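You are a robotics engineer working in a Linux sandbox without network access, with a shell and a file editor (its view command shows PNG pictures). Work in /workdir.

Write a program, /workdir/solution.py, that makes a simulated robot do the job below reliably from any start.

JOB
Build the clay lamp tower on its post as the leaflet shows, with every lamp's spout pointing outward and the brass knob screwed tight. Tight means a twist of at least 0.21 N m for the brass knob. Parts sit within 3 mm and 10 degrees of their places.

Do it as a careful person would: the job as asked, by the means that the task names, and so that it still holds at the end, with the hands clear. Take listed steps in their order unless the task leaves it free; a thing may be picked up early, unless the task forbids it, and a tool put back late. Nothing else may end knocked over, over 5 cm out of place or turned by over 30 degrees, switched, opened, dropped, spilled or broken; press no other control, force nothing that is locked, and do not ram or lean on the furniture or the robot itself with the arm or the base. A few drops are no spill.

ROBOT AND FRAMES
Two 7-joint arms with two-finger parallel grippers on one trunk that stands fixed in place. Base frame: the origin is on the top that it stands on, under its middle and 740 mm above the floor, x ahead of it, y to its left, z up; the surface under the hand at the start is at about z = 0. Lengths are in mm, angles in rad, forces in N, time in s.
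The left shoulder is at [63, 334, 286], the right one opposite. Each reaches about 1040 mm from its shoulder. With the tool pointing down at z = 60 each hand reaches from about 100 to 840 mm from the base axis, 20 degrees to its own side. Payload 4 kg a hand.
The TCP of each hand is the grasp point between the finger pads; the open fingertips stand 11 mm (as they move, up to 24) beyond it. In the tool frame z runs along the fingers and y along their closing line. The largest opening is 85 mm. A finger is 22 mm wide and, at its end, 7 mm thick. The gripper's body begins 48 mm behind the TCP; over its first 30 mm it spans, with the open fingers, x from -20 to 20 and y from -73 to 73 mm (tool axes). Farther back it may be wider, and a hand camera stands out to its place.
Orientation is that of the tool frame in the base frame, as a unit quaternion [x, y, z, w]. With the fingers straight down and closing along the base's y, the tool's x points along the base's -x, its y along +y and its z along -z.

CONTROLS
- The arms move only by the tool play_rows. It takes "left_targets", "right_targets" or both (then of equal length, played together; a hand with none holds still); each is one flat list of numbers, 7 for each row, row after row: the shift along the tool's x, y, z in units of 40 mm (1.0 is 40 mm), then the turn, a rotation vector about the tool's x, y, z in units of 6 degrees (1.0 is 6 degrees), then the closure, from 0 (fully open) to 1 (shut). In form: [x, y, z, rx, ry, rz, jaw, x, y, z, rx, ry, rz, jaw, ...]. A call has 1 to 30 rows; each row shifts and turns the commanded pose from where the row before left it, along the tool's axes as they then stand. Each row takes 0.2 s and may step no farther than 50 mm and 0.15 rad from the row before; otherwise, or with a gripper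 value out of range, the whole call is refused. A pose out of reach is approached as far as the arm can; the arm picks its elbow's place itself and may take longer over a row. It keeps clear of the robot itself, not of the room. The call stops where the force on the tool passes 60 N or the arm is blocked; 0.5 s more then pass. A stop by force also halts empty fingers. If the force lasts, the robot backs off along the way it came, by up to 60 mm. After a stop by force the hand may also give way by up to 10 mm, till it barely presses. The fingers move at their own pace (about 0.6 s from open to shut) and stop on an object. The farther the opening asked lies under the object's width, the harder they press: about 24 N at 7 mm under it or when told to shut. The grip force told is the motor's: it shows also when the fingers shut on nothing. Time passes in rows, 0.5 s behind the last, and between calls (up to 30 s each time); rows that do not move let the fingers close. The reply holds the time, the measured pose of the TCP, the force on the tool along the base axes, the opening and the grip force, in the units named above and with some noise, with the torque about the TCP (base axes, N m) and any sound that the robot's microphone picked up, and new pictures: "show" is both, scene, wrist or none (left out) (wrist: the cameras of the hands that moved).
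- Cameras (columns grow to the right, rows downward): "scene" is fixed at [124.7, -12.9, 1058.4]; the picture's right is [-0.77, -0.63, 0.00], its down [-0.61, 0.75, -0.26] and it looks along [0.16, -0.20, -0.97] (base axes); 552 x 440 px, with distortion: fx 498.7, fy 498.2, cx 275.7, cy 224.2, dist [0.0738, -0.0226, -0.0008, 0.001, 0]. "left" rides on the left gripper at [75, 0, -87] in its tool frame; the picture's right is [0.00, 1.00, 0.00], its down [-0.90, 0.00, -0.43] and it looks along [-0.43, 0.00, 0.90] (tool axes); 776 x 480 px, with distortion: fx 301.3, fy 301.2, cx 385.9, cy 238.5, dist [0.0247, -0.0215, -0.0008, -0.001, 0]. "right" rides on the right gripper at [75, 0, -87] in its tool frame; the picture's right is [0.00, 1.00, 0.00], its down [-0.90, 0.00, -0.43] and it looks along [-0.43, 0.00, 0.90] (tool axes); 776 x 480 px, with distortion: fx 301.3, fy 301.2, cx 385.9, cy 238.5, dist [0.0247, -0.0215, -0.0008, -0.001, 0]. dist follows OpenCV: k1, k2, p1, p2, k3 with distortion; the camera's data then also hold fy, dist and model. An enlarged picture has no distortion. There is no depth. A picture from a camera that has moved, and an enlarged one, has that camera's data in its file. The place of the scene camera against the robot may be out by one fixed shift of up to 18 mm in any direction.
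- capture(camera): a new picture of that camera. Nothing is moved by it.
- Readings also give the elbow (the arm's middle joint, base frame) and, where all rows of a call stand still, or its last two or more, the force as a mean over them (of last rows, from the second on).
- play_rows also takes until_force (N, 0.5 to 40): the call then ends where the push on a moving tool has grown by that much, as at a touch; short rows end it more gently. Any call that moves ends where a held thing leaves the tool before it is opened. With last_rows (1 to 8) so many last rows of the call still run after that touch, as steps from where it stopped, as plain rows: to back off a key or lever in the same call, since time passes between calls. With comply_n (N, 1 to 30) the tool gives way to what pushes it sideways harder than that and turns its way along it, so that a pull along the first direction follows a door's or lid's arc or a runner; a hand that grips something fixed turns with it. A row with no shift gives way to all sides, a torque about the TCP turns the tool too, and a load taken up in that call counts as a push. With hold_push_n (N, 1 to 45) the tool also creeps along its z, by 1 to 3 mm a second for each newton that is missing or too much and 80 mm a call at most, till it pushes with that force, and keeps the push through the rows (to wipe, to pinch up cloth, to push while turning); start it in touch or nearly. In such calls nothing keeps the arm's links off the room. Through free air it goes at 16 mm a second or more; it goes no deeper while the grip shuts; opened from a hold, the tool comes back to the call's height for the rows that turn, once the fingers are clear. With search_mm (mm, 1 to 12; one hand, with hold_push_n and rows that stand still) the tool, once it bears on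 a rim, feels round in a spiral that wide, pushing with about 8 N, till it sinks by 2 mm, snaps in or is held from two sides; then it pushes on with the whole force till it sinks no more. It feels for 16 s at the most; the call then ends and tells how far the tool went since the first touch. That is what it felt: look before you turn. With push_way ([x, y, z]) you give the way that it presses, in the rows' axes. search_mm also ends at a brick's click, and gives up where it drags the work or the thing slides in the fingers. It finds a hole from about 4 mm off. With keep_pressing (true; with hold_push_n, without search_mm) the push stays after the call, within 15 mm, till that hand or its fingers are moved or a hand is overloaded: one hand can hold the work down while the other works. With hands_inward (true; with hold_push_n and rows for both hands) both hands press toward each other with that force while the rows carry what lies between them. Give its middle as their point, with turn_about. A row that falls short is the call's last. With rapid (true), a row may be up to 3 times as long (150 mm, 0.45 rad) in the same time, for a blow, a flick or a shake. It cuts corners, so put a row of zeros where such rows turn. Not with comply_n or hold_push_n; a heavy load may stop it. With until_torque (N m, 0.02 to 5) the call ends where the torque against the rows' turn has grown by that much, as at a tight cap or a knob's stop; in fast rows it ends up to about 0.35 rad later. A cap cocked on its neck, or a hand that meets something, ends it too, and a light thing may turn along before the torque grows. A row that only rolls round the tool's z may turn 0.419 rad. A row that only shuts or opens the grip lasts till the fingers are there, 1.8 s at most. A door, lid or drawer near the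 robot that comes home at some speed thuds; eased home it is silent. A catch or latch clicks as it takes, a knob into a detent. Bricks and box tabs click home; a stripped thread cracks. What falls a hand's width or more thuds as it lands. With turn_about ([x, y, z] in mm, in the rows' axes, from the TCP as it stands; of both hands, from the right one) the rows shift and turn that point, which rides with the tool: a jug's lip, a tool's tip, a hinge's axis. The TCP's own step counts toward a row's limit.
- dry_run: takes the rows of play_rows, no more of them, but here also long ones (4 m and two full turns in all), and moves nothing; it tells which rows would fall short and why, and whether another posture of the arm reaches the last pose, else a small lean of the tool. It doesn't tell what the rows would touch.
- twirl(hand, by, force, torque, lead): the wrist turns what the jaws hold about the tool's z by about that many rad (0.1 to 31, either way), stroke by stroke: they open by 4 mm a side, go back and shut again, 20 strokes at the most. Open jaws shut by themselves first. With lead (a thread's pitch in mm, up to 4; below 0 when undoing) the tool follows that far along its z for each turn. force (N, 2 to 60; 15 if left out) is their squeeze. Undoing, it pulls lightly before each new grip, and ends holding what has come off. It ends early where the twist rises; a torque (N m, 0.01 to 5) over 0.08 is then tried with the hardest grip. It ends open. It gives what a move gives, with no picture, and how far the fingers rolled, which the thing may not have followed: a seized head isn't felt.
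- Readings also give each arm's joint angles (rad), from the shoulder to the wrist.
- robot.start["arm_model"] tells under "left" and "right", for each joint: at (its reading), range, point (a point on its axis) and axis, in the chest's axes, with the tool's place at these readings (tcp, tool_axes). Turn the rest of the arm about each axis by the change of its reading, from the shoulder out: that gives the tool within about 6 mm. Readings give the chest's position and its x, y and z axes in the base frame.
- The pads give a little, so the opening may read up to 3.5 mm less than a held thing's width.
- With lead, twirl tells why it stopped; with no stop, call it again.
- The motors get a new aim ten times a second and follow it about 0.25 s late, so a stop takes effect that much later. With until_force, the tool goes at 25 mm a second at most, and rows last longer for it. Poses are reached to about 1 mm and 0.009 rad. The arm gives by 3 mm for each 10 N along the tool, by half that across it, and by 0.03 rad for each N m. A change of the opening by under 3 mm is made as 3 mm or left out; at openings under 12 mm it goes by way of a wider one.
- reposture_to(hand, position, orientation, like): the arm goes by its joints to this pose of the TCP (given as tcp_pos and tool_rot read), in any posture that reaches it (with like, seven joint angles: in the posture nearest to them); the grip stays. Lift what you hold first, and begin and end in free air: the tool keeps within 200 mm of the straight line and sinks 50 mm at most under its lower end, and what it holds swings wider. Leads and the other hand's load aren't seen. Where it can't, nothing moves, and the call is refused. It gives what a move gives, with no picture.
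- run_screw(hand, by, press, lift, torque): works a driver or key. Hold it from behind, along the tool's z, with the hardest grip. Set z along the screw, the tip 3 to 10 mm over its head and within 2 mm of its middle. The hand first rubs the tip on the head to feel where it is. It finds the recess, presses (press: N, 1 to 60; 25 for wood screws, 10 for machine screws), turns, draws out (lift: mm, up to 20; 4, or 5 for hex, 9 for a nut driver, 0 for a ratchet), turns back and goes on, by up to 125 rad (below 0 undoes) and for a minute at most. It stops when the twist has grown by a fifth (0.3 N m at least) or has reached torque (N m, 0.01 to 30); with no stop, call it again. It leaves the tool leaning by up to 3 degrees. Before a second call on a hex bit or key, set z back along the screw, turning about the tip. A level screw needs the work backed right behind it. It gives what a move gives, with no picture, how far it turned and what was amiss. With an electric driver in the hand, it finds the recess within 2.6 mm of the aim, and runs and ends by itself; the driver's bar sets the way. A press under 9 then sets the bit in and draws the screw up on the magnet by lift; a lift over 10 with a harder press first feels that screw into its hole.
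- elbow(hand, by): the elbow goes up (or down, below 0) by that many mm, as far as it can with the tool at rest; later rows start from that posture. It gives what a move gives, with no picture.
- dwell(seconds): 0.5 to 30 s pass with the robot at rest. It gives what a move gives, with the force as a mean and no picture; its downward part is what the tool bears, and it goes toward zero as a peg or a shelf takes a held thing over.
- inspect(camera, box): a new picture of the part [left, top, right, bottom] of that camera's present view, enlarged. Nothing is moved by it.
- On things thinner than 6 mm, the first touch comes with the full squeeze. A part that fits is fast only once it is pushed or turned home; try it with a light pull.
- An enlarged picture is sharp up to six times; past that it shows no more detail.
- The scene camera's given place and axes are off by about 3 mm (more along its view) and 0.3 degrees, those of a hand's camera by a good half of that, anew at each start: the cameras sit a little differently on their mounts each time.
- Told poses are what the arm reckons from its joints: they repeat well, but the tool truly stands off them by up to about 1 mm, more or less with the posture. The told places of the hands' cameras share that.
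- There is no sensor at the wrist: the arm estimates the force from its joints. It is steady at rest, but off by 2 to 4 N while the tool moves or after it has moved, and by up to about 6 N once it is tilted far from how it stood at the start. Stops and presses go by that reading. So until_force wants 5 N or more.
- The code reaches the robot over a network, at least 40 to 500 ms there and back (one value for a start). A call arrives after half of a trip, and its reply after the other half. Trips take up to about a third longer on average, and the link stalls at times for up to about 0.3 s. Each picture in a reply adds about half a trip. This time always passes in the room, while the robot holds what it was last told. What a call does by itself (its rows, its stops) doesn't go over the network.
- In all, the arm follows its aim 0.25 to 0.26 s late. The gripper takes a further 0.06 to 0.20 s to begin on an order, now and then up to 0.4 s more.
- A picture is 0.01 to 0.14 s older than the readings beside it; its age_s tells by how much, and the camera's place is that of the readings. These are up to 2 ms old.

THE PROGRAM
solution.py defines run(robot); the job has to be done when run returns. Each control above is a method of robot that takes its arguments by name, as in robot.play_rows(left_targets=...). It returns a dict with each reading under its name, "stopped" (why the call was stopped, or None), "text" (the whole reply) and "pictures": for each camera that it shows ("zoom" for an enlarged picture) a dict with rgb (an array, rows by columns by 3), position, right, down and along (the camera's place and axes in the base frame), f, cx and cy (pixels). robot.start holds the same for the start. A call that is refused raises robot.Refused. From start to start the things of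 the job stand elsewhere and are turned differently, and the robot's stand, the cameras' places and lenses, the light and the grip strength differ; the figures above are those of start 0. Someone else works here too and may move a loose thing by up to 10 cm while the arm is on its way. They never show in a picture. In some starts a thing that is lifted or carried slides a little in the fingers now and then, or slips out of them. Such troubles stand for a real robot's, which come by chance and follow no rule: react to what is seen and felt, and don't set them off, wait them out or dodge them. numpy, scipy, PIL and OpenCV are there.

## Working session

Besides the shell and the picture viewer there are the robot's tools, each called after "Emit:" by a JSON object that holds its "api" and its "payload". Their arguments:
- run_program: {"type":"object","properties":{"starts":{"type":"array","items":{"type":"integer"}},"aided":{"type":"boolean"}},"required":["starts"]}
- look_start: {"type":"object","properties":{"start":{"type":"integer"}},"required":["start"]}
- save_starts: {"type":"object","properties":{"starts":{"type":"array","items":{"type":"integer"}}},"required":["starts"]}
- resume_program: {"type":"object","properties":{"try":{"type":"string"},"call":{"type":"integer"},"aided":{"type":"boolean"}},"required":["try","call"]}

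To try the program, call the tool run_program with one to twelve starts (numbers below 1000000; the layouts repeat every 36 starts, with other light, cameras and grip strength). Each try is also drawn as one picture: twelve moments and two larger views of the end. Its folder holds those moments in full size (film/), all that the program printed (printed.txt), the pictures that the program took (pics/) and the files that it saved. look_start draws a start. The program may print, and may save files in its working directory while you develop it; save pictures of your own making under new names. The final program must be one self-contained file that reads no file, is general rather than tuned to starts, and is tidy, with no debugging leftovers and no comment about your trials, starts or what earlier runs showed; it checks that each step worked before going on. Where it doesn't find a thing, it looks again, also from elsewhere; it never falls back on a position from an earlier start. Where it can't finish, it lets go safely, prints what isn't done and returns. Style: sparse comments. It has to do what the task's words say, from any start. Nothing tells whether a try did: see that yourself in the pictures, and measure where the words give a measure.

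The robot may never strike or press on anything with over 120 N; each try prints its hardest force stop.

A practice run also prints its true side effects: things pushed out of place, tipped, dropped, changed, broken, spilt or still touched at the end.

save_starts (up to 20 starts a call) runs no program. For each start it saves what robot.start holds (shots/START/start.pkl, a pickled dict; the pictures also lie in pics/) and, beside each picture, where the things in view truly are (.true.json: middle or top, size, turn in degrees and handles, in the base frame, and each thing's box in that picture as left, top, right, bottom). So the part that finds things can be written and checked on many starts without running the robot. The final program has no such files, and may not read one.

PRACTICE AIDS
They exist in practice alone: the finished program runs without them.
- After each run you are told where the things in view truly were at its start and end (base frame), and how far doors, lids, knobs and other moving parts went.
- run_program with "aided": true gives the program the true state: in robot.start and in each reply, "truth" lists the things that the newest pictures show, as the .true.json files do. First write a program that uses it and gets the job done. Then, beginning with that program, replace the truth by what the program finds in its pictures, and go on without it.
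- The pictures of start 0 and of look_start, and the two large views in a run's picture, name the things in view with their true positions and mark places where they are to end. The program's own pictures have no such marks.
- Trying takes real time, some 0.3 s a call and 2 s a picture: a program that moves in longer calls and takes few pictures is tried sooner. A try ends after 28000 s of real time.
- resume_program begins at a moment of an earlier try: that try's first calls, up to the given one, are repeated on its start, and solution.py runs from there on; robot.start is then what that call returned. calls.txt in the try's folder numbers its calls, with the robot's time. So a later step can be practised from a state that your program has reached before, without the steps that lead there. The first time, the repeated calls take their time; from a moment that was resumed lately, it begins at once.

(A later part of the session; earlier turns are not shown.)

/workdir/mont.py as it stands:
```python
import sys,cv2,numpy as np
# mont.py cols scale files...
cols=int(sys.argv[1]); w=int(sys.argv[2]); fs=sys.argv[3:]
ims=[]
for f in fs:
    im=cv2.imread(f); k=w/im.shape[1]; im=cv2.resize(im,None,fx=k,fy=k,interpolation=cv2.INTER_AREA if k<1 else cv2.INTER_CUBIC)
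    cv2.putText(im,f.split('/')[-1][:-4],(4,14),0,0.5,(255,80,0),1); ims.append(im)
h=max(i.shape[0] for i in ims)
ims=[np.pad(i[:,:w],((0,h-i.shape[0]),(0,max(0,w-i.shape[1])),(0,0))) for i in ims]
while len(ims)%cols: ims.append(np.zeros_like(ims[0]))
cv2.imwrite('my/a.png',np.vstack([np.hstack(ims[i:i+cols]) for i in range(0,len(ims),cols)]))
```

View /workdir/my/a.png

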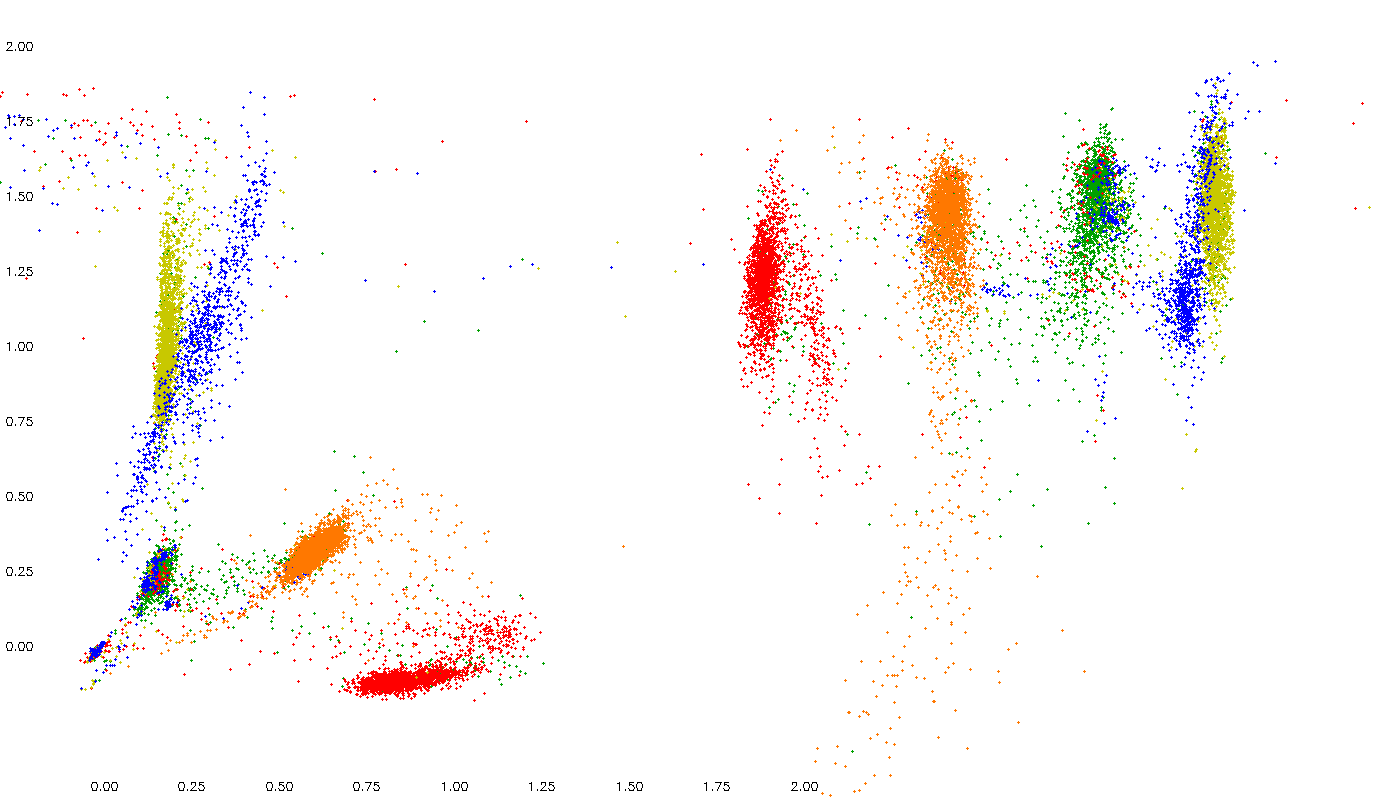

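```bash
cd /workdir && ls -la . src dev my 2>/dev/null | head -100 && cat src/10_geom.py src/20_arm.py
```

```text
.:
total 64
drwxr-xr-x  9 agent agent 4096 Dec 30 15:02 .
drwxr-xr-x 22 root  root  4096 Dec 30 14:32 ..
drwxr-xr-x  2 agent agent 4096 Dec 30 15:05 dev
-rw-r--r--  1 agent agent  613 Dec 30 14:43 mont.py
drwxr-xr-x  2 agent agent 4096 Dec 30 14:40 my
drwxr-xr-x  2 agent agent 4096 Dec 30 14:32 pics
-rw-r--r--  1 agent agent 1735 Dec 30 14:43 rect.py
drwxr-xr-x 19 agent agent 4096 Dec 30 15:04 runs
drwxr-xr-x 38 agent agent 4096 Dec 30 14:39 shots
-rw-r--r--  1 agent agent 9945 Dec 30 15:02 solution.py
drwxr-xr-x  2 agent agent 4096 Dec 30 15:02 src
drwxr-xr-x  3 agent agent 4096 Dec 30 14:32 start0
-rw-r--r--  1 agent agent  777 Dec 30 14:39 tab.py

dev:
total 40
drwxr-xr-x 2 agent agent 4096 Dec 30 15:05 .
drwxr-xr-x 9 agent agent 4096 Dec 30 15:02 ..
-rw-r--r-- 1 agent agent 2083 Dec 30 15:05 col.py
-rw-r--r-- 1 agent agent  389 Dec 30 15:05 data.py
-rw-r--r-- 1 agent agent  955 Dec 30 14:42 e1.py
-rw-r--r-- 1 agent agent 1457 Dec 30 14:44 e2.py
-rw-r--r-- 1 agent agent 1838 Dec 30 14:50 e3.py
-rw-r--r-- 1 agent agent 1369 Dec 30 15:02 e4.py
-rw-r--r-- 1 agent agent 1239 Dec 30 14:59 kin_test.py
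-rw-r--r-- 1 agent agent 3430 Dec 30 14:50 xlib.py

my:
total 10284
drwxr-xr-x 2 agent agent    4096 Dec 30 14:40 .
drwxr-xr-x 9 agent agent    4096 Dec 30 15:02 ..
-rw-r--r-- 1 agent agent   74348 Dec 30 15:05 a.png
-rw-r--r-- 1 agent agent 3498131 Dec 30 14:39 m0.png
-rw-r--r-- 1 agent agent 3534043 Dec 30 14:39 m1.png
-rw-r--r-- 1 agent agent 3404727 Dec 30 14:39 m2.png

src:
total 20
drwxr-xr-x 2 agent agent 4096 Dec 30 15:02 .
drwxr-xr-x 9 agent agent 4096 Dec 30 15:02 ..
-rw-r--r-- 1 agent agent 2247 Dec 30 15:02 10_geom.py
-rw-r--r-- 1 agent agent 6329 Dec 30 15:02 20_arm.py
"""Builds the clay lamp tower: beads, tiers and lamps in the leaflet's order, then the brass knob."""
import cv2
import numpy as np
from scipy.spatial.transform import Rotation

rad = np.radians
UP = np.array([0.0, 0.0, 1.0])


class Trouble(Exception):
    """A step did not work."""


# ---------------------------------------------------------------- poses

def unit(v):
    return v / np.maximum(np.linalg.norm(v, axis=-1, keepdims=True), 1e-9)


def turn(vector):
    vector = np.asarray(vector, float)
    return Rotation.from_rotvec(vector.reshape(-1, 3)).as_matrix().reshape(vector.shape + (3,))


def turn_of(matrix):
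    return Rotation.from_matrix(matrix.reshape(-1, 3, 3)).as_rotvec().reshape(matrix.shape[:-1])


def spin(angle):
    return turn(np.multiply.outer(angle, UP))


def pose(position=(0, 0, 0), axes=np.eye(3)):
    position = np.asarray(position, float)
    out = np.zeros(np.broadcast_shapes(position.shape[:-1], axes.shape[:-2]) + (4, 4))
    out[..., :3, :3], out[..., :3, 3], out[..., 3, 3] = axes, position, 1
    return out


def apply(frame, points):
    return points @ np.swapaxes(frame[..., :3, :3], -1, -2) + frame[..., None, :3, 3]


def shifted(frame, by):
    out = np.array(frame)
    out[..., :3, 3] += by
    return out


def heading(frame):
    return np.arctan2(frame[..., 1, 0] - frame[..., 0, 1], frame[..., 0, 0] + frame[..., 1, 1])


def tilt(frame):
    return np.arccos(np.clip(frame[..., 2, 2], -1, 1))


def wrap(angle, period=2 * np.pi):
    return (angle + period / 2) % period - period / 2


def apart(a, b):
    return np.linalg.norm(a[..., :3, 3] - b[..., :3, 3], axis=-1)


def tool_axes(toward, lean=0.0):
    """Fingers down with the camera on the side `toward`; a positive lean points them that way."""
    return spin(toward) @ turn(np.multiply.outer(lean, [0, -1, 0])) @ np.diag([1.0, -1.0, -1.0])


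def between(a, b, count):
    """`count` poses on the straight way from a (left out) to b."""
    share = np.linspace(0, 1, count + 1)[1:, None]
    a, b = a[..., None, :, :], b[..., None, :, :]
    vector = turn_of(np.swapaxes(a[..., :3, :3], -1, -2) @ b[..., :3, :3])
    return pose(a[..., :3, 3] + share * (b[..., :3, 3] - a[..., :3, 3]), a[..., :3, :3] @ turn(share * vector))


# ---------------------------------------------------------------- arms

WRIST = 310.0
FULL_OPENING = 85.0


class Arm:
    """One arm: its kinematics, its commanded pose and its latest readings."""

    def __init__(self, robot, hand):
        self.robot, self.hand, self.side = robot, hand, 1 if hand == "left" else -1
        model, chest = robot.start["arm_model"][hand], np.array(robot.start["chest position"])
        self.rest, self.limits = np.array(model["at"]), np.array(model["range"])
        self.points, self.axes = np.array(model["point"]) + chest, unit(np.array(model["axis"]))
        self.tool = pose(model["tcp"] + chest, Rotation.from_matrix(np.array(model["tool_axes"]).T).as_matrix())
        self.skew = np.cross(self.axes[:, None, :], -np.eye(3))
        self.base = self.points[0, :2]
        self.read(robot.start)
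        self.aim, self.jaw = self.at, FULL_OPENING

    def read(self, reply):
        value = lambda name: np.array(reply[f"{self.hand}_{name}"], float)
        self.at = pose(value("tcp_pos"), Rotation.from_quat(value("tool_rot")).as_matrix())
        self.joints, self.force, self.torque = value("joint angles"), value("wrist_force"), value("torque")
        self.opening, self.squeeze = float(value("opening")), float(value("finger_force"))
        return reply

    def forward(self, joints):
        """Tool poses, joint axes and joint points for a batch of joint angles."""
        angle = (joints - self.rest)[:, :, None, None]
        turns = np.eye(3) + np.sin(angle) * self.skew + (1 - np.cos(angle)) * (self.skew @ self.skew)
        links = pose(self.points - (turns @ self.points[:, :, None])[..., 0], turns)
        for i in range(1, 7):
            links[:, i] = links[:, i - 1] @ links[:, i]
        axes = (links[..., :3, :3] @ self.axes[:, :, None])[..., 0]
        points = (links[..., :3, :3] @ self.points[:, :, None])[..., 0] + links[..., :3, 3]
        return links[:, 6] @ self.tool, axes, points

    def follow(self, joints, paths):
        """Joint angles, joint points and misses along a batch of paths, by least joint motion."""
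        joints = np.broadcast_to(joints, (len(paths), 7))
        tool, axes, points = self.forward(joints)
        angles, places, misses = [], [], []
        for goal in np.swapaxes(paths, 0, 1):
            for _ in range(2):
                jacobian = np.concatenate([np.cross(axes, tool[:, None, :3, 3] - points) / 1000, axes], 2)
                twist = np.cross(tool[:, :3, :3], goal[:, :3, :3], axis=1).sum(2) / 2
                error = np.concatenate([(goal[:, :3, 3] - tool[:, :3, 3]) / 1000, twist], 1)
                normal = np.swapaxes(jacobian, 1, 2) @ jacobian + 1e-5 * np.eye(6)
                joints = joints + np.clip((jacobian @ np.linalg.solve(normal, error[..., None]))[..., 0], -0.4, 0.4)
                tool, axes, points = self.forward(joints)
            angles.append(joints)
            places.append(points)
            misses.append(apart(tool, goal))
        return np.stack(angles, 1), np.stack(places, 1), np.stack(misses, 1)

    def swing(self, a, b, long_way, count):
        """A way through free air: the wrist goes round the arm's base while the tool turns about the vertical."""
        share = np.linspace(0, 1, count + 1)[1:]
        ends = [f[..., :2, 3] - WRIST * f[..., :2, 2] - self.base for f in (a, b)]
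        reach = [np.linalg.norm(e, axis=-1)[..., None] for e in ends]
        bearing = [np.arctan2(e[..., 1], e[..., 0])[..., None] for e in ends]
        roll = heading(b[..., :3, :3] @ np.swapaxes(a[..., :3, :3], -1, -2))
        unrolled = pose(b[..., :3, 3], spin(-roll) @ b[..., :3, :3])
        roll = roll - 2 * np.pi * np.sign(roll) * long_way
        path = between(a, unrolled, count)
        path[..., :3, :3] = spin(roll[..., None] * share) @ path[..., :3, :3]
        radius, angle = (v[0] + share * (v[1] - v[0]) for v in (reach, bearing))
        wrist = self.base + radius[..., None] * np.stack([np.cos(angle), np.sin(angle)], -1)
        path[..., :2, 3] = wrist + WRIST * path[..., :2, 2]
        return path

    def rows(self, path):
        path = np.concatenate([self.aim[None], path])
        steps = np.linalg.inv(path[:-1]) @ path[1:]
        closure = np.full(len(steps), np.clip(1 - self.jaw / FULL_OPENING, 0, 1))
        return np.column_stack([steps[:, :3, 3] / 40, turn_of(steps[:, :3, :3]) / rad(6), closure])

    def paced(self, path, step):
        """The path cut into rows of at most `step` mm and a safe turn."""
        path = np.concatenate([self.aim[None], np.reshape(path, (-1, 4, 4))])
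        turns = np.linalg.norm(turn_of(np.swapaxes(path[:-1, :3, :3], 1, 2) @ path[1:, :3, :3]), axis=1)
        length = np.r_[0, np.cumsum(np.maximum(apart(path[:-1], path[1:]) / step, turns / 0.14) + 1e-6)]
        marks = np.interp(np.linspace(0, length[-1], int(length[-1]) + 2)[1:], length, np.arange(len(path)))
        index = np.minimum(marks.astype(int), len(path) - 2)
        a, b, share = path[index], path[index + 1], (marks - index)[:, None]
        vector = turn_of(np.swapaxes(a[:, :3, :3], 1, 2) @ b[:, :3, :3])
        return pose(a[:, :3, 3] + share * (b[:, :3, 3] - a[:, :3, 3]), a[:, :3, :3] @ turn(share * vector))

    def play(self, path, **options):
        """Plays one row for each pose of the path; tells whether all of them ran."""
        for first in range(0, len(path), 30):
            part = path[first:first + 30]
            reply = self.read(self.robot.play_rows(**{f"{self.hand}_targets": self.rows(part).ravel().tolist()}, **options))
            self.heard = reply["text"]
            if reply["stopped"]:
                self.aim = self.at
                return False
            self.aim = part[-1]
        return True

    def move(self, path, step=40.0, **options):
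        return self.play(self.paced(path, step), **options)

    def set_jaw(self, opening):
        self.jaw = opening
        self.play(self.aim[None])

    def can_follow(self, path):
        path = path[np.unique(np.linspace(0, len(path) - 1, 30).round().astype(int))]
        reply = self.robot.dry_run(**{f"{self.hand}_targets": self.rows(path).ravel().tolist()})
        return "would fall short" not in reply["text"]

    def picture(self):
        return View(self.robot.capture(camera=self.hand)["pictures"][self.hand])
```

```bash
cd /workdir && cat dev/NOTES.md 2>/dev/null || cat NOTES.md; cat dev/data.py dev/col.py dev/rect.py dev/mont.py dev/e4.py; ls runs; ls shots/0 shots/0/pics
```

```text
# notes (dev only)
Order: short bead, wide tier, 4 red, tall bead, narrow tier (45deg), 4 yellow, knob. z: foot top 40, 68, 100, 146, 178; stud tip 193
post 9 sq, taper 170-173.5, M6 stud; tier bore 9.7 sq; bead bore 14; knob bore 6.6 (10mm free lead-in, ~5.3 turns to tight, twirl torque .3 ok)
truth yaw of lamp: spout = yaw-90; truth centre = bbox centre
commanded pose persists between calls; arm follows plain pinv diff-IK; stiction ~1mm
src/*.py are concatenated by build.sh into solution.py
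import pickle,glob,cv2,json,numpy as np
def survey(d):
    ps=pickle.load(open(d+'/survey.pkl','rb'))
    fs=sorted(f for f in glob.glob(d+'/pics/*.png') if not f.split('/')[-1].startswith('000'))
    truth={}
    for p,f in zip(ps,fs):
        p['rgb']=cv2.imread(f)[:,:,::-1].copy()
        for t in p['truth']: truth[(t['name'],tuple(t['centre']))]=t
    return ps,list(truth.values())
import sys; sys.path[:0]=['.','dev']
from data import *; from rect import project
from collections import defaultdict
im=np.full((800,1400,3),255,'u1'); cols={'red':(0,0,255),'yellow':(0,200,200),'brass':(255,0,0),'clay':(0,120,255),'wood':(0,160,0),'leaf':(0,0,0),'table':(200,0,200)}
S=defaultdict(list)
for d in sorted(glob.glob('runs/008_*')):
    ps,T=survey(d)
    for p in ps:
        rgb=cv2.GaussianBlur(p['rgb'].astype('f4'),(0,0),0.8); L=np.log(rgb+6)
        s=L[::4,::4].reshape(-1,3); sp=s.max(1)-s.min(1)
        top=L[:270:4,::4].reshape(-1,3); sp=top.max(1)-top.min(1)
        k=(sp<0.33)&(top[:,1]>np.log(90)); w=np.median(top[k]-top[k][:,1:2],0); lum=np.median(top[k][:,1])
        S['white'].append([w[0],-w[2],np.exp(lum),(p['rgb'].max(2)>=254).mean()])
        L=L-w-lum
        def add(n,X):
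            u,v=project(p,np.array(X,float)); ok=(u>0)&(u<775)&(v>0)&(v<265)
            c=L[v[ok].round().astype(int),u[ok].round().astype(int)]
            S[n]+=list(np.c_[c[:,0]-c[:,1],c[:,1]-c[:,2],c[:,0]])
        for t in p['truth']:
            n=t['name']; r=np.random.randn(40,3); r/=np.linalg.norm(r,axis=1)[:,None]
            if 'oil' in n: add(n.split()[0],t['centre']+r*9)
            elif 'knob' in n: add('brass',t['centre']+r*5)
            elif 'bead' in n: add('clay',t['centre']+r*10)
            elif 'foot' in n: add('clay',np.r_[t['centre'][:2],10]+r*[50,50,0])
            elif 'board' in n: add('wood',np.r_[t['centre'][:2],12]+r*[130,130,0])
for n in ('wood','red','yellow','brass','clay'):
    A=np.array(S[n]); print(n,len(A),np.percentile(A,[3,25,50,75,97],axis=0).T.round(2).tolist())
    for a,b,l in A[np.random.permutation(len(A))[:2500]]:
        cv2.circle(im,(int(100+a*350),int(650-b*300)),1,cols[n],-1)
        cv2.circle(im,(int(800+np.arctan2(b,a)*300),int(150-l*300)),1,cols[n],-1)
for g in np.arange(0,2.1,.25):
    cv2.putText(im,'%.2f'%g,(int(90+g*350),790),0,.4,(0,0,0)); cv2.putText(im,'%.2f'%g,(5,int(650-g*300)),0,.4,(0,0,0))
print(np.percentile(S['white'],[0,10,50,90,100],axis=0).round(2))
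cv2.imwrite('my/a.png',im)
import pickle
def View(p): return p
def go(arm,T):
    best=None
    paths=np.stack([arm.swing(arm.aim,T,w,24) for w in (0,1)])
    q,pl,miss=arm.follow(arm.joints,paths)
    m=np.minimum(q-arm.limits[:,0],arm.limits[:,1]-q).min((1,2))
    i=0 if m[0]>0.05 or m[0]>m[1] else 1
    ok=arm.move(paths[i])
    print(arm.hand,i,m.round(2),ok,(arm.at[:3,3]-T[:3,3]).round(1),(arm.joints-q[i,-1]).round(2),arm.joints)
def run(robot):
    arms=[Arm(robot,h) for h in ('left','right')]
    T=robot.start['truth']; F=[t for t in T if 'foot' in t['name']][0]['centre']
    out=[]
    def shot(a):
        r=robot.capture(camera=a.hand); p=dict(r['pictures'][a.hand]); p['truth']=r['truth']; p['hand']=a.hand; p['tool']=a.at; out.append(p)
    for a in arms: a.move(shifted(a.aim,[0,0,340-a.aim[2,3]]))
    for a in sorted(arms,key=lambda a:-a.side*a.at[1,3]):
        go(a,pose([430,a.side*290,340],tool_axes(np.pi,0.05)))
        shot(a)
    for a in sorted(arms,key=lambda a:-a.side*F[1]):
        y=F[1]+a.side*250
        go(a,pose([F[0]+60,y,290],tool_axes(np.pi,0.0))); shot(a)
    for a in arms:
        y=F[1]+a.side*250
        s=np.sign(a.joints[6])*a.side
        go(a,pose([F[0],y-s*40,290],tool_axes(-s*np.pi/2,0.1))); shot(a)
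        go(a,pose([F[0]-10,y,290],tool_axes(0,0.0))); shot(a)
    for p in out: p['rgb']=None
    pickle.dump(out,open('survey.pkl','wb'))
002_start1
004_start14
005_start35
006_start35
007_start3
008_start0
008_start15
008_start16
008_start22
008_start24
008_start28
008_start31
008_start33
008_start34
008_start35
008_start5
008_start8
shots/0:
pics
start.pkl

shots/0/pics:
000_left.json
000_left.png
000_left.true.json
000_right.json
000_right.png
000_right.true.json
000_scene.json
000_scene.png
000_scene.true.jsoncat: dev/rect.py: No such file or directory
cat: dev/mont.py: No such file or directory
```

```bash
cd /workdir && cat rect.py mont.py tab.py dev/xlib.py; cat shots/0/pics/000_scene.true.json | head -c 5000; cat shots/0/pics/000_left.json; ls runs/008_start0 runs/008_start0/pics
```

```text
import pickle,cv2,numpy as np
from scipy.spatial.transform import Rotation as Ro
def project(p,X):
    d=X-p['position']; z=d@p['along']; x=d@p['right']/z; y=d@p['down']/z
    if 'dist' in p:
        k1,k2,p1,p2,k3=p['dist']; r=x*x+y*y; g=1+k1*r+k2*r*r
        x,y=x*g+2*p1*x*y+p2*(r+2*x*x), y*g+p1*(r+2*y*y)+2*p2*x*y
    return p['cx']+p['f']*x,p['cy']+p.get('fy',p['f'])*y
def rect(p,O,U,V,ur,vr,k,grid=10,gain=1.0):
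    us=np.arange(ur[0],ur[1],1/k); vs=np.arange(vr[1],vr[0],-1/k)
    X=np.array(O,float)+us[None,:,None]*np.array(U,float)+vs[:,None,None]*np.array(V,float)
    a,b=project(p,X)
    im=cv2.remap(p['rgb'][:,:,::-1].copy(),a.astype('f4'),b.astype('f4'),cv2.INTER_CUBIC)
    im=(255*(im/255.)**(1/gain)).astype('u1'); ov=im.copy()
    for u in range(int(np.ceil(ur[0]/grid))*grid,int(ur[1])+1,grid):
        x=int(round((u-ur[0])*k)); cv2.line(ov,(x,0),(x,im.shape[0]),(0,255,0),1); cv2.putText(im,str(u),(x+1,10),0,0.33,(255,255,0),1);cv2.putText(ov,str(u),(x+1,10),0,0.33,(255,255,0),1)
    for v in range(int(np.ceil(vr[0]/grid))*grid,int(vr[1])+1,grid):
        y=int(round((vr[1]-v)*k)); cv2.line(ov,(0,y),(im.shape[1],y),(0,255,0),1); cv2.putText(im,str(v),(1,y-1),0,0.33,(255,255,0),1);cv2.putText(ov,str(v),(1,y-1),0,0.33,(255,255,0),1)
    return cv2.addWeighted(im,0.75,ov,0.25,0)
def load(run,n): return pickle.load(open(f'runs/{run}/x_{n}.pkl','rb'))
def tool(p,h): return np.array(p['state'][h+'_tcp_pos']),Ro.from_quat(p['state'][h+'_tool_rot']).as_matrix()
def hs(ims):
    h=max(i.shape[0] for i in ims); return np.hstack([np.pad(i,((0,h-i.shape[0]),(0,4),(0,0))) for i in ims])
def vs(ims):
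    w=max(i.shape[1] for i in ims); return np.vstack([np.pad(i,((0,4),(0,w-i.shape[1]),(0,0))) for i in ims])
import sys,cv2,numpy as np
# mont.py cols scale files...
cols=int(sys.argv[1]); w=int(sys.argv[2]); fs=sys.argv[3:]
ims=[]
for f in fs:
    im=cv2.imread(f); k=w/im.shape[1]; im=cv2.resize(im,None,fx=k,fy=k,interpolation=cv2.INTER_AREA if k<1 else cv2.INTER_CUBIC)
    cv2.putText(im,f.split('/')[-1][:-4],(4,14),0,0.5,(255,80,0),1); ims.append(im)
h=max(i.shape[0] for i in ims)
ims=[np.pad(i[:,:w],((0,h-i.shape[0]),(0,max(0,w-i.shape[1])),(0,0))) for i in ims]
while len(ims)%cols: ims.append(np.zeros_like(ims[0]))
cv2.imwrite('my/a.png',np.vstack([np.hstack(ims[i:i+cols]) for i in range(0,len(ims),cols)]))
import json,glob,pickle
for s in range(36):
    T={}
    for c in ['scene','left','right']:
        for t in json.load(open(f'shots/{s}/pics/000_{c}.true.json'))['things']:
            T[(t['name'],tuple(t['centre']))]=t
    d=pickle.load(open(f'shots/{s}/start.pkl','rb'))
    print('==',s,'cam',d['pictures']['scene']['position'],round(d['pictures']['scene']['f']),d['pictures']['scene']['rgb'].shape,d['pictures']['left']['rgb'].shape,round(d['pictures']['left']['f']),'L',d['left_tcp_pos'],'R',d['right_tcp_pos'],d['chest position'])
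    print('  '+'; '.join(f"{k[0].replace(' oil lamp','').replace('lamp tower ','')} {int(t['centre'][0])},{int(t['centre'][1])},{int(t['centre'][2])} y{int(t['yaw'])}"+(f" T{t['tilt']}" if t['tilt'] else '') for k,t in sorted(T.items())))
import numpy as np, cv2, time, pickle
from scipy.spatial.transform import Rotation as Ro
np.set_printoptions(precision=2,suppress=True,linewidth=160)
def unit(v): v=np.asarray(v,float); return v/np.linalg.norm(v)
def rot(ax,a): return Ro.from_rotvec(unit(ax)*a).as_matrix()
def toolR(az,tilt=0):
    # az: heading of the tool's -x when upright; tilt>0: camera on the upper side
    return rot([0,0,1],az)@rot([0,1,0],-tilt)@np.diag([1.,-1,-1])
def proj(p,X):
    d=np.array(X,float)-p['position']
    return np.array([p['cx']+p['f']*d@p['right']/(d@p['along']),p['cy']+p['f']*d@p['down']/(d@p['along'])])
class X:
    def __init__(s,robot):
        s.r=robot; s.last=dict(robot.start); s.jaw={'left':0,'right':0}; s.pics={}; s.cmd={h:s.pose(h) for h in s.jaw}; s.log=[]
    def up(s,r):
        s.last.update(r); return r
    def pose(s,h):
        return np.array(s.last[h+'_tcp_pos']),Ro.from_quat(s.last[h+'_tool_rot']).as_matrix()
    def move(s,h,p,R=None,jaw=None,step=40,**kw):
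        p0,R0=s.cmd[h]; q0=s.last[h+'_joint angles']; R=R0 if R is None else R; p=np.array(p,float)
        if jaw is not None: s.jaw[h]=jaw
        rv=Ro.from_matrix(R0.T@R).as_rotvec()
        n=int(max(1,np.ceil(np.linalg.norm(p-p0)/step),np.ceil(np.linalg.norm(rv)/0.14)))
        rows=[]; Rc=R0
        for i in range(n):
            rows.append(list(Rc.T@(p-p0)/n/40)+list(rv/n/np.radians(6))+[s.jaw[h]])
            Rc=Rc@Ro.from_rotvec(rv/n).as_matrix()
        t=time.time()
        for i in range(0,n,30):
            r=s.up(s.r.play_rows(**{h+'_targets':[float(v) for row in rows[i:i+30] for v in row]},**kw))
        p1,R1=s.pose(h); s.cmd[h]=(p1,R1) if r['stopped'] else (p,R); s.log.append((h,q0,p0,R0,p,R,n,r[h+'_joint angles'])); pickle.dump(s.log,open('log.pkl','wb'))
        print(h,'n',n,'err',p1-p,np.degrees(Ro.from_matrix(R.T@R1).as_rotvec()),'q',r[h+'_joint angles'],'F',r[h+'_wrist_force'],'op',r[h+'_opening'],r['stopped'],'t',r['time'])
        return r
    def grip(s,h,j):
        s.jaw[h]=j
        r=s.up(s.r.play_rows(**{h+'_targets':[0,0,0,0,0,0,j]}))
        print('grip',h,j,r[h+'_opening'],r[h+'_finger_force'],r['time']); return r
    def repost(s,h,p,R,like=None):
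        kw={} if like is None else {'like':[float(v) for v in like]}
        r=s.up(s.r.reposture_to(hand=h,position=[float(v) for v in p],orientation=[float(v) for v in Ro.from_matrix(R).as_quat()],**kw))
        s.cmd[h]=(np.array(p,float),R); print('repost',h,s.pose(h)[0]-p,r[h+'_joint angles'],r['time']); return r
    def shot(s,name,cam):
        p=s.r.capture(camera=cam)['pictures'][cam]; s.keep(name,p,cam); return p
    def keep(s,name,p,cam):
        p=dict(p); p['state']={k:v for k,v in s.last.items() if k not in('pictures','text')}
        s.pics[name]=p; cv2.imwrite('x_'+name+'.png',p['rgb'][:,:,::-1]); pickle.dump(p,open('x_'+name+'.pkl','wb'))
    def zoom(s,name,cam,Xw,rad):
        if cam=='scene': c=s.r.start['pictures']['scene']
        else:
            p,R=s.pose(cam); c=dict(s.r.start['pictures'][cam])
            c.update(position=p+R@[75,0,-87],right=R@[0,1,0],down=R@[-.9026,0,-.4305],along=R@[-.4305,0,.9026])
        u=proj(c,Xw); k=rad*c['f']/((np.array(Xw)-c['position'])@c['along'])
        H,W=c['rgb'].shape[:2]
        box=[max(0,u[0]-k*W/H),max(0,u[1]-k),min(W,u[0]+k*W/H),min(H,u[1]+k)]
        p=s.r.inspect(camera=cam,box=[int(v) for v in box])['pictures']['zoom']; s.keep(name,p,cam); return p
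{"time_s": 0.0, "things": [{"name": "lamp tower foot", "centre": [398.0, -190.0, 97.0], "size": [150.0, 150.0, 193.0], "yaw": -90.0, "tilt": 0, "foot_top_z": [0.0, 193.0], "box": [192, 174, 262, 242]}, {"name": "short bead", "centre": [454.0, -75.0, 26.0], "size": [40.0, 40.0, 28.0], "yaw": -5.0, "tilt": 0, "foot_top_z": [12.0, 40.0], "box": [160, 219, 181, 239]}, {"name": "wide tier", "centre": [433.0, 95.0, 28.0], "size": [192.0, 192.0, 32.0], "yaw": -45.0, "tilt": 0, "foot_top_z": [12.0, 44.0], "box": [74, 252, 170, 347]}, {"name": "red oil lamp", "centre": [232.0, -76.0, 13.0], "size": [48.0, 56.0, 25.0], "yaw": -97.0, "tilt": 49, "foot_top_z": [-19.0, 46.0], "box": [242, 284, 264, 308]}, {"name": "red oil lamp", "centre": [284.0, 41.0, 25.0], "size": [48.0, 56.0, 25.0], "yaw": -110.0, "tilt": 0, "foot_top_z": [12.0, 37.0], "box": [180, 310, 205, 336]}, {"name": "red oil lamp", "centre": [288.0, 120.0, 25.0], "size": [48.0, 56.0, 25.0], "yaw": -60.0, "tilt": 0, "foot_top_z": [12.0, 37.0], "box": [150, 341, 179, 368]}, {"name": "red oil lamp", "centre": [379.0, -44.0, 25.0], "size": [48.0, 56.0, 25.0], "yaw": -100.0, "tilt": 0, "foot_top_z": [12.0, 37.0], "box": [173, 248, 198, 272]}, {"name": "tall bead", "centre": [561.0, -485.0, 20.0], "size": [40.0, 40.0, 46.0], "yaw": -93.0, "tilt": 90, "foot_top_z": [-5.0, 45.0], "box": [245, 57, 268, 80]}, {"name": "narrow tier", "centre": [433.0, -475.0, 28.0], "size": [121.0, 121.0, 32.0], "yaw": -90.0, "tilt": 0, "foot_top_z": [12.0, 44.0], "box": [263, 74, 330, 136]}, {"name": "yellow oil lamp", "centre": [234.0, -374.0, 15.0], "size": [48.0, 56.0, 25.0], "yaw": -50.0, "tilt": 50, "foot_top_z": [-21.0, 50.0], "box": [330, 181, 351, 202]}, {"name": "yellow oil lamp", "centre": [379.0, -323.0, 25.0], "size": [48.0, 56.0, 25.0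], "yaw": 70.0, "tilt": 0, "foot_top_z": [12.0, 37.0], "box": [263, 153, 285, 177]}, {"name": "yellow oil lamp", "centre": [469.0, -316.0, 25.0], "size": [48.0, 56.0, 25.0], "yaw": -26.0, "tilt": 0, "foot_top_z": [12.0, 37.0], "box": [226, 132, 250, 154]}, {"name": "yellow oil lamp", "centre": [272.0, -529.0, 25.0], "size": [48.0, 56.0, 25.0], "yaw": -112.0, "tilt": 0, "foot_top_z": [12.0, 37.0], "box": [356, 113, 376, 135]}, {"name": "brass knob", "centre": [367.0, -565.0, 27.0], "size": [30.0, 30.0, 42.0], "yaw": 115.0, "tilt": 90, "foot_top_z": [7.0, 47.0], "box": [335, 85, 355, 100]}, {"name": "leaflet", "centre": [675.0, -164.0, 133.0], "size": [420.0, 193.0, 265.0], "yaw": -90.0, "tilt": 0, "foot_top_z": [0.0, 265.0], "box": [35, -3, 220, 238]}, {"name": "narrow tier board", "centre": [388.0, -440.0, 6.0], "size": [280.0, 280.0, 12.0], "yaw": -90.0, "tilt": 0, "foot_top_z": [0.0, 12.0], "box": [215, 51, 377, 213]}]}{"position": [462.4, -79.9, 391.0], "right": [0.0, 1.0, 0.0017], "down": [0.9027, -0.0007, 0.4304], "along": [0.4304, 0.0015, -0.9027], "f": 301.3, "cx": 385.9, "cy": 238.5, "fy": 301.2, "dist": [0.0247, -0.0215, -0.0008, -0.001, 0], "model": "radial", "age_s": 0.126}runs/008_start0:
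calls.txt
film
film.png
pics
printed.txt
solution.py
survey.pkl

runs/008_start0/pics:
000_left.json
000_left.png
000_right.json
000_right.png
000_scene.json
000_scene.png
006_right.json
006_right.png
009_left.json
009_left.png
013_right.json
013_right.png
016_left.json
016_left.png
018_left.json
018_left.png
021_left.json
021_left.png
023_right.json
023_right.png
026_right.json
026_right.png
```

View /workdir/start0/pics/000_scene.png

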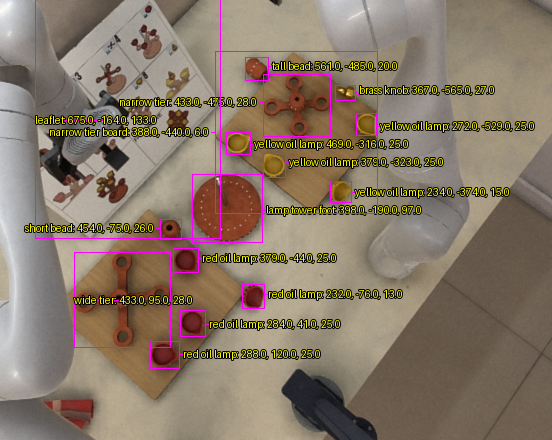

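```bash
cd /workdir && python3 mont.py 2 776 runs/008_start0/pics/006_right.png runs/008_start0/pics/009_left.png runs/008_start0/pics/021_left.png runs/008_start0/pics/026_right.png; python3 tab.py | sed -e 's/cam.*L \[/L [/' | cut -c1-700 | head -72 | grep -v '^==' | cut -c1-600 | head -12
```

```text
  brass knob 367,-565,27 y115 T90; foot 398,-190,97 y-90; leaflet 675,-164,133 y-90; narrow tier 433,-475,28 y-90; narrow tier board 388,-440,6 y-90; red 232,-76,13 y-97 T49; red 284,41,25 y-110; red 288,120,25 y-60; red 379,-44,25 y-100; short bead 454,-75,26 y-5; tall bead 561,-485,20 y-93 T90; wide tier 433,95,28 y-45; yellow 234,-374,15 y-50 T50; yellow 272,-529,25 y-112; yellow 379,-323,25 y70; yellow 469,-316,25 y-26
  brass knob 314,-397,11 y-56 T115; foot 321,10,97 y-159; narrow tier 493,-292,28 y-22; narrow tier board 388,-240,6 y-90; red 245,344,25 y1; red 276,244,25 y-109; red 283,162,25 y-74; red 373,161,25 y-99; short bead 482,163,26 y-89; tall bead 516,-157,35 y158; wide tier 423,302,28 y-44; wide tier board 379,266,6 y-89; yellow 255,-315,25 y107; yellow 289,-141,25 y-75; yellow 347,-223,25 y-140; yellow 379,-134,25 y-100
  brass knob 345,-607,33 y90; foot 430,-234,97 y-89; narrow tier 460,-522,28 y-111; narrow tier board 390,-492,6 y-90; red 293,-13,25 y-109; red 299,-96,25 y-74; red 318,122,25 y100; red 389,-97,25 y-99; short bead 498,-96,26 y-89; tall bead 490,-387,35 y-90; wide tier 480,101,28 y175; wide tier board 396,7,6 y-89; yellow 255,-354,25 y-158; yellow 286,-471,25 y-110; yellow 289,-556,25 y-60; yellow 416,-390,25 y-44
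  brass knob 343,-555,33 y90; foot 386,-172,97 y-91; leaflet 682,-252,133 y-90; narrow tier 433,-475,28 y-90; narrow tier board 388,-440,6 y-90; red 278,46,25 y-111; red 282,-37,25 y-76; red 282,124,25 y-61; red 372,-41,25 y-101; short bead 480,-43,26 y-91; tall bead 508,-357,35 y-87; wide tier 427,98,28 y-46; yellow 269,-405,25 y-69; yellow 288,-504,25 y-60; yellow 290,-310,25 y11; yellow 377,-313,25 y124
  brass knob 268,-622,11 y-39 T115; foot 422,-197,97 y-94; leaflet 669,-258,133 y-94; narrow tier 449,-524,28 y-14; narrow tier board 374,-444,6 y-94; red 236,158,19 y100 T50; red 285,41,25 y-109; red 291,-42,25 y-74; red 381,-43,25 y-99; short bead 490,-42,26 y-89; tall bead 460,-381,35 y-15; wide tier 432,97,28 y-44; yellow 269,-501,25 y-64; yellow 272,-415,25 y-114; yellow 278,-321,25 y160; yellow 372,-338,25 y-104
  brass knob 140,-198,15 y-92 T90; foot 324,197,97 y-177; leaflet 558,210,133 y-90; narrow tier 406,-117,28 y-89; narrow tier board 288,-40,6 y-90; red 147,569,25 y-121; red 184,441,25 y-110; red 189,359,25 y-75; red 279,356,25 y-100; short bead 388,355,26 y-90; tall bead 199,-19,35 y99; wide tier 333,495,28 y-45; yellow 180,-111,25 y166; yellow 211,62,25 y0; yellow 284,-101,25 y142; yellow 396,-9,25 y-106
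  brass knob 273,-523,27 y-44 T90; foot 366,-140,97 y-97; leaflet 613,-129,133 y-91; narrow tier 441,-476,28 y106; narrow tier board 343,-388,6 y-91; red 214,100,25 y-109; red 216,179,25 y-59; red 221,18,25 y-74; red 311,16,25 y-99; short bead 420,17,26 y-89; tall bead 409,-306,35 y-47; wide tier 362,156,28 y-44; yellow 185,-453,13 y-84 T46; yellow 228,-366,25 y41; yellow 321,-443,25 y100; yellow 333,-319,25 y-116
  brass knob 325,-552,27 y-48 T90; foot 441,-185,97 y10; narrow tier 465,-497,28 y165; narrow tier board 389,-458,6 y-95; red 238,3,19 y86 T49; red 247,183,25 y-24; red 251,-74,25 y19; red 379,-44,25 y-100; short bead 488,-45,26 y-90; tall bead 485,-361,35 y-153; wide tier 433,95,28 y-45; wide tier board 388,60,6 y-90; yellow 263,-426,25 y172; yellow 264,-340,25 y154; yellow 336,-444,25 y-46; yellow 389,-352,25 y-105
  brass knob 171,-403,15 y-143 T90; foot 215,15,97 y-83; leaflet 560,-16,133 y-95; narrow tier 400,-322,28 y-84; narrow tier board 288,-240,6 y-90; red 136,325,17 y-161 T53; red 151,163,25 y169; red 184,241,25 y-110; red 279,156,25 y-100; short bead 360,89,20 y-176 T90; tall bead 369,-119,35 y138; wide tier 402,354,28 y-170; yellow 150,-210,25 y145; yellow 154,-120,25 y-140; yellow 188,-304,25 y-60; yellow 279,-134,25 y-100
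  brass knob 343,-555,33 y90; foot 444,-197,97 y-95; narrow tier 433,-475,28 y-90; narrow tier board 388,-440,6 y-90; red 282,-30,25 y-111; red 282,64,25 y-113; red 289,142,25 y-63; red 382,-41,25 y-116; short bead 493,-18,26 y172; tall bead 567,-506,20 y-93 T90; wide tier 479,160,28 y8; wide tier board 387,77,6 y-93; yellow 248,-521,25 y-126; yellow 284,-419,25 y-110; yellow 298,-315,25 y158; yellow 414,-339,25 y-162
  brass knob 417,-609,21 y-63; foot 387,-175,97 y-91; leaflet 674,-245,133 y-93; narrow tier 441,-472,28 y-90; narrow tier board 396,-437,6 y-90; red 274,120,25 y-55; red 277,42,25 y-105; red 290,-40,25 y-70; red 379,-35,25 y-95; short bead 507,-58,26 y81; tall bead 488,-366,35 y153; wide tier 462,175,28 y-88; yellow 292,-416,25 y-110; yellow 296,-501,25 y-60; yellow 297,-338,25 y-75; yellow 399,-310,25 y-77
  brass knob 429,-576,27 y-83 T90; foot 401,-190,97 y-96; leaflet 666,-237,133 y-88; narrow tier 398,-443,28 y99; narrow tier board 379,-442,6 y-92; red 249,127,25 y-56; red 251,48,25 y-106; red 261,-34,25 y-71; red 351,-32,25 y-96; short bead 459,-26,26 y-86; tall bead 503,-327,35 y-163; wide tier 396,111,28 y-41; yellow 253,-315,25 y7; yellow 276,-503,25 y-62; yellow 276,-418,25 y-112; yellow 408,-319,25 y104
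```

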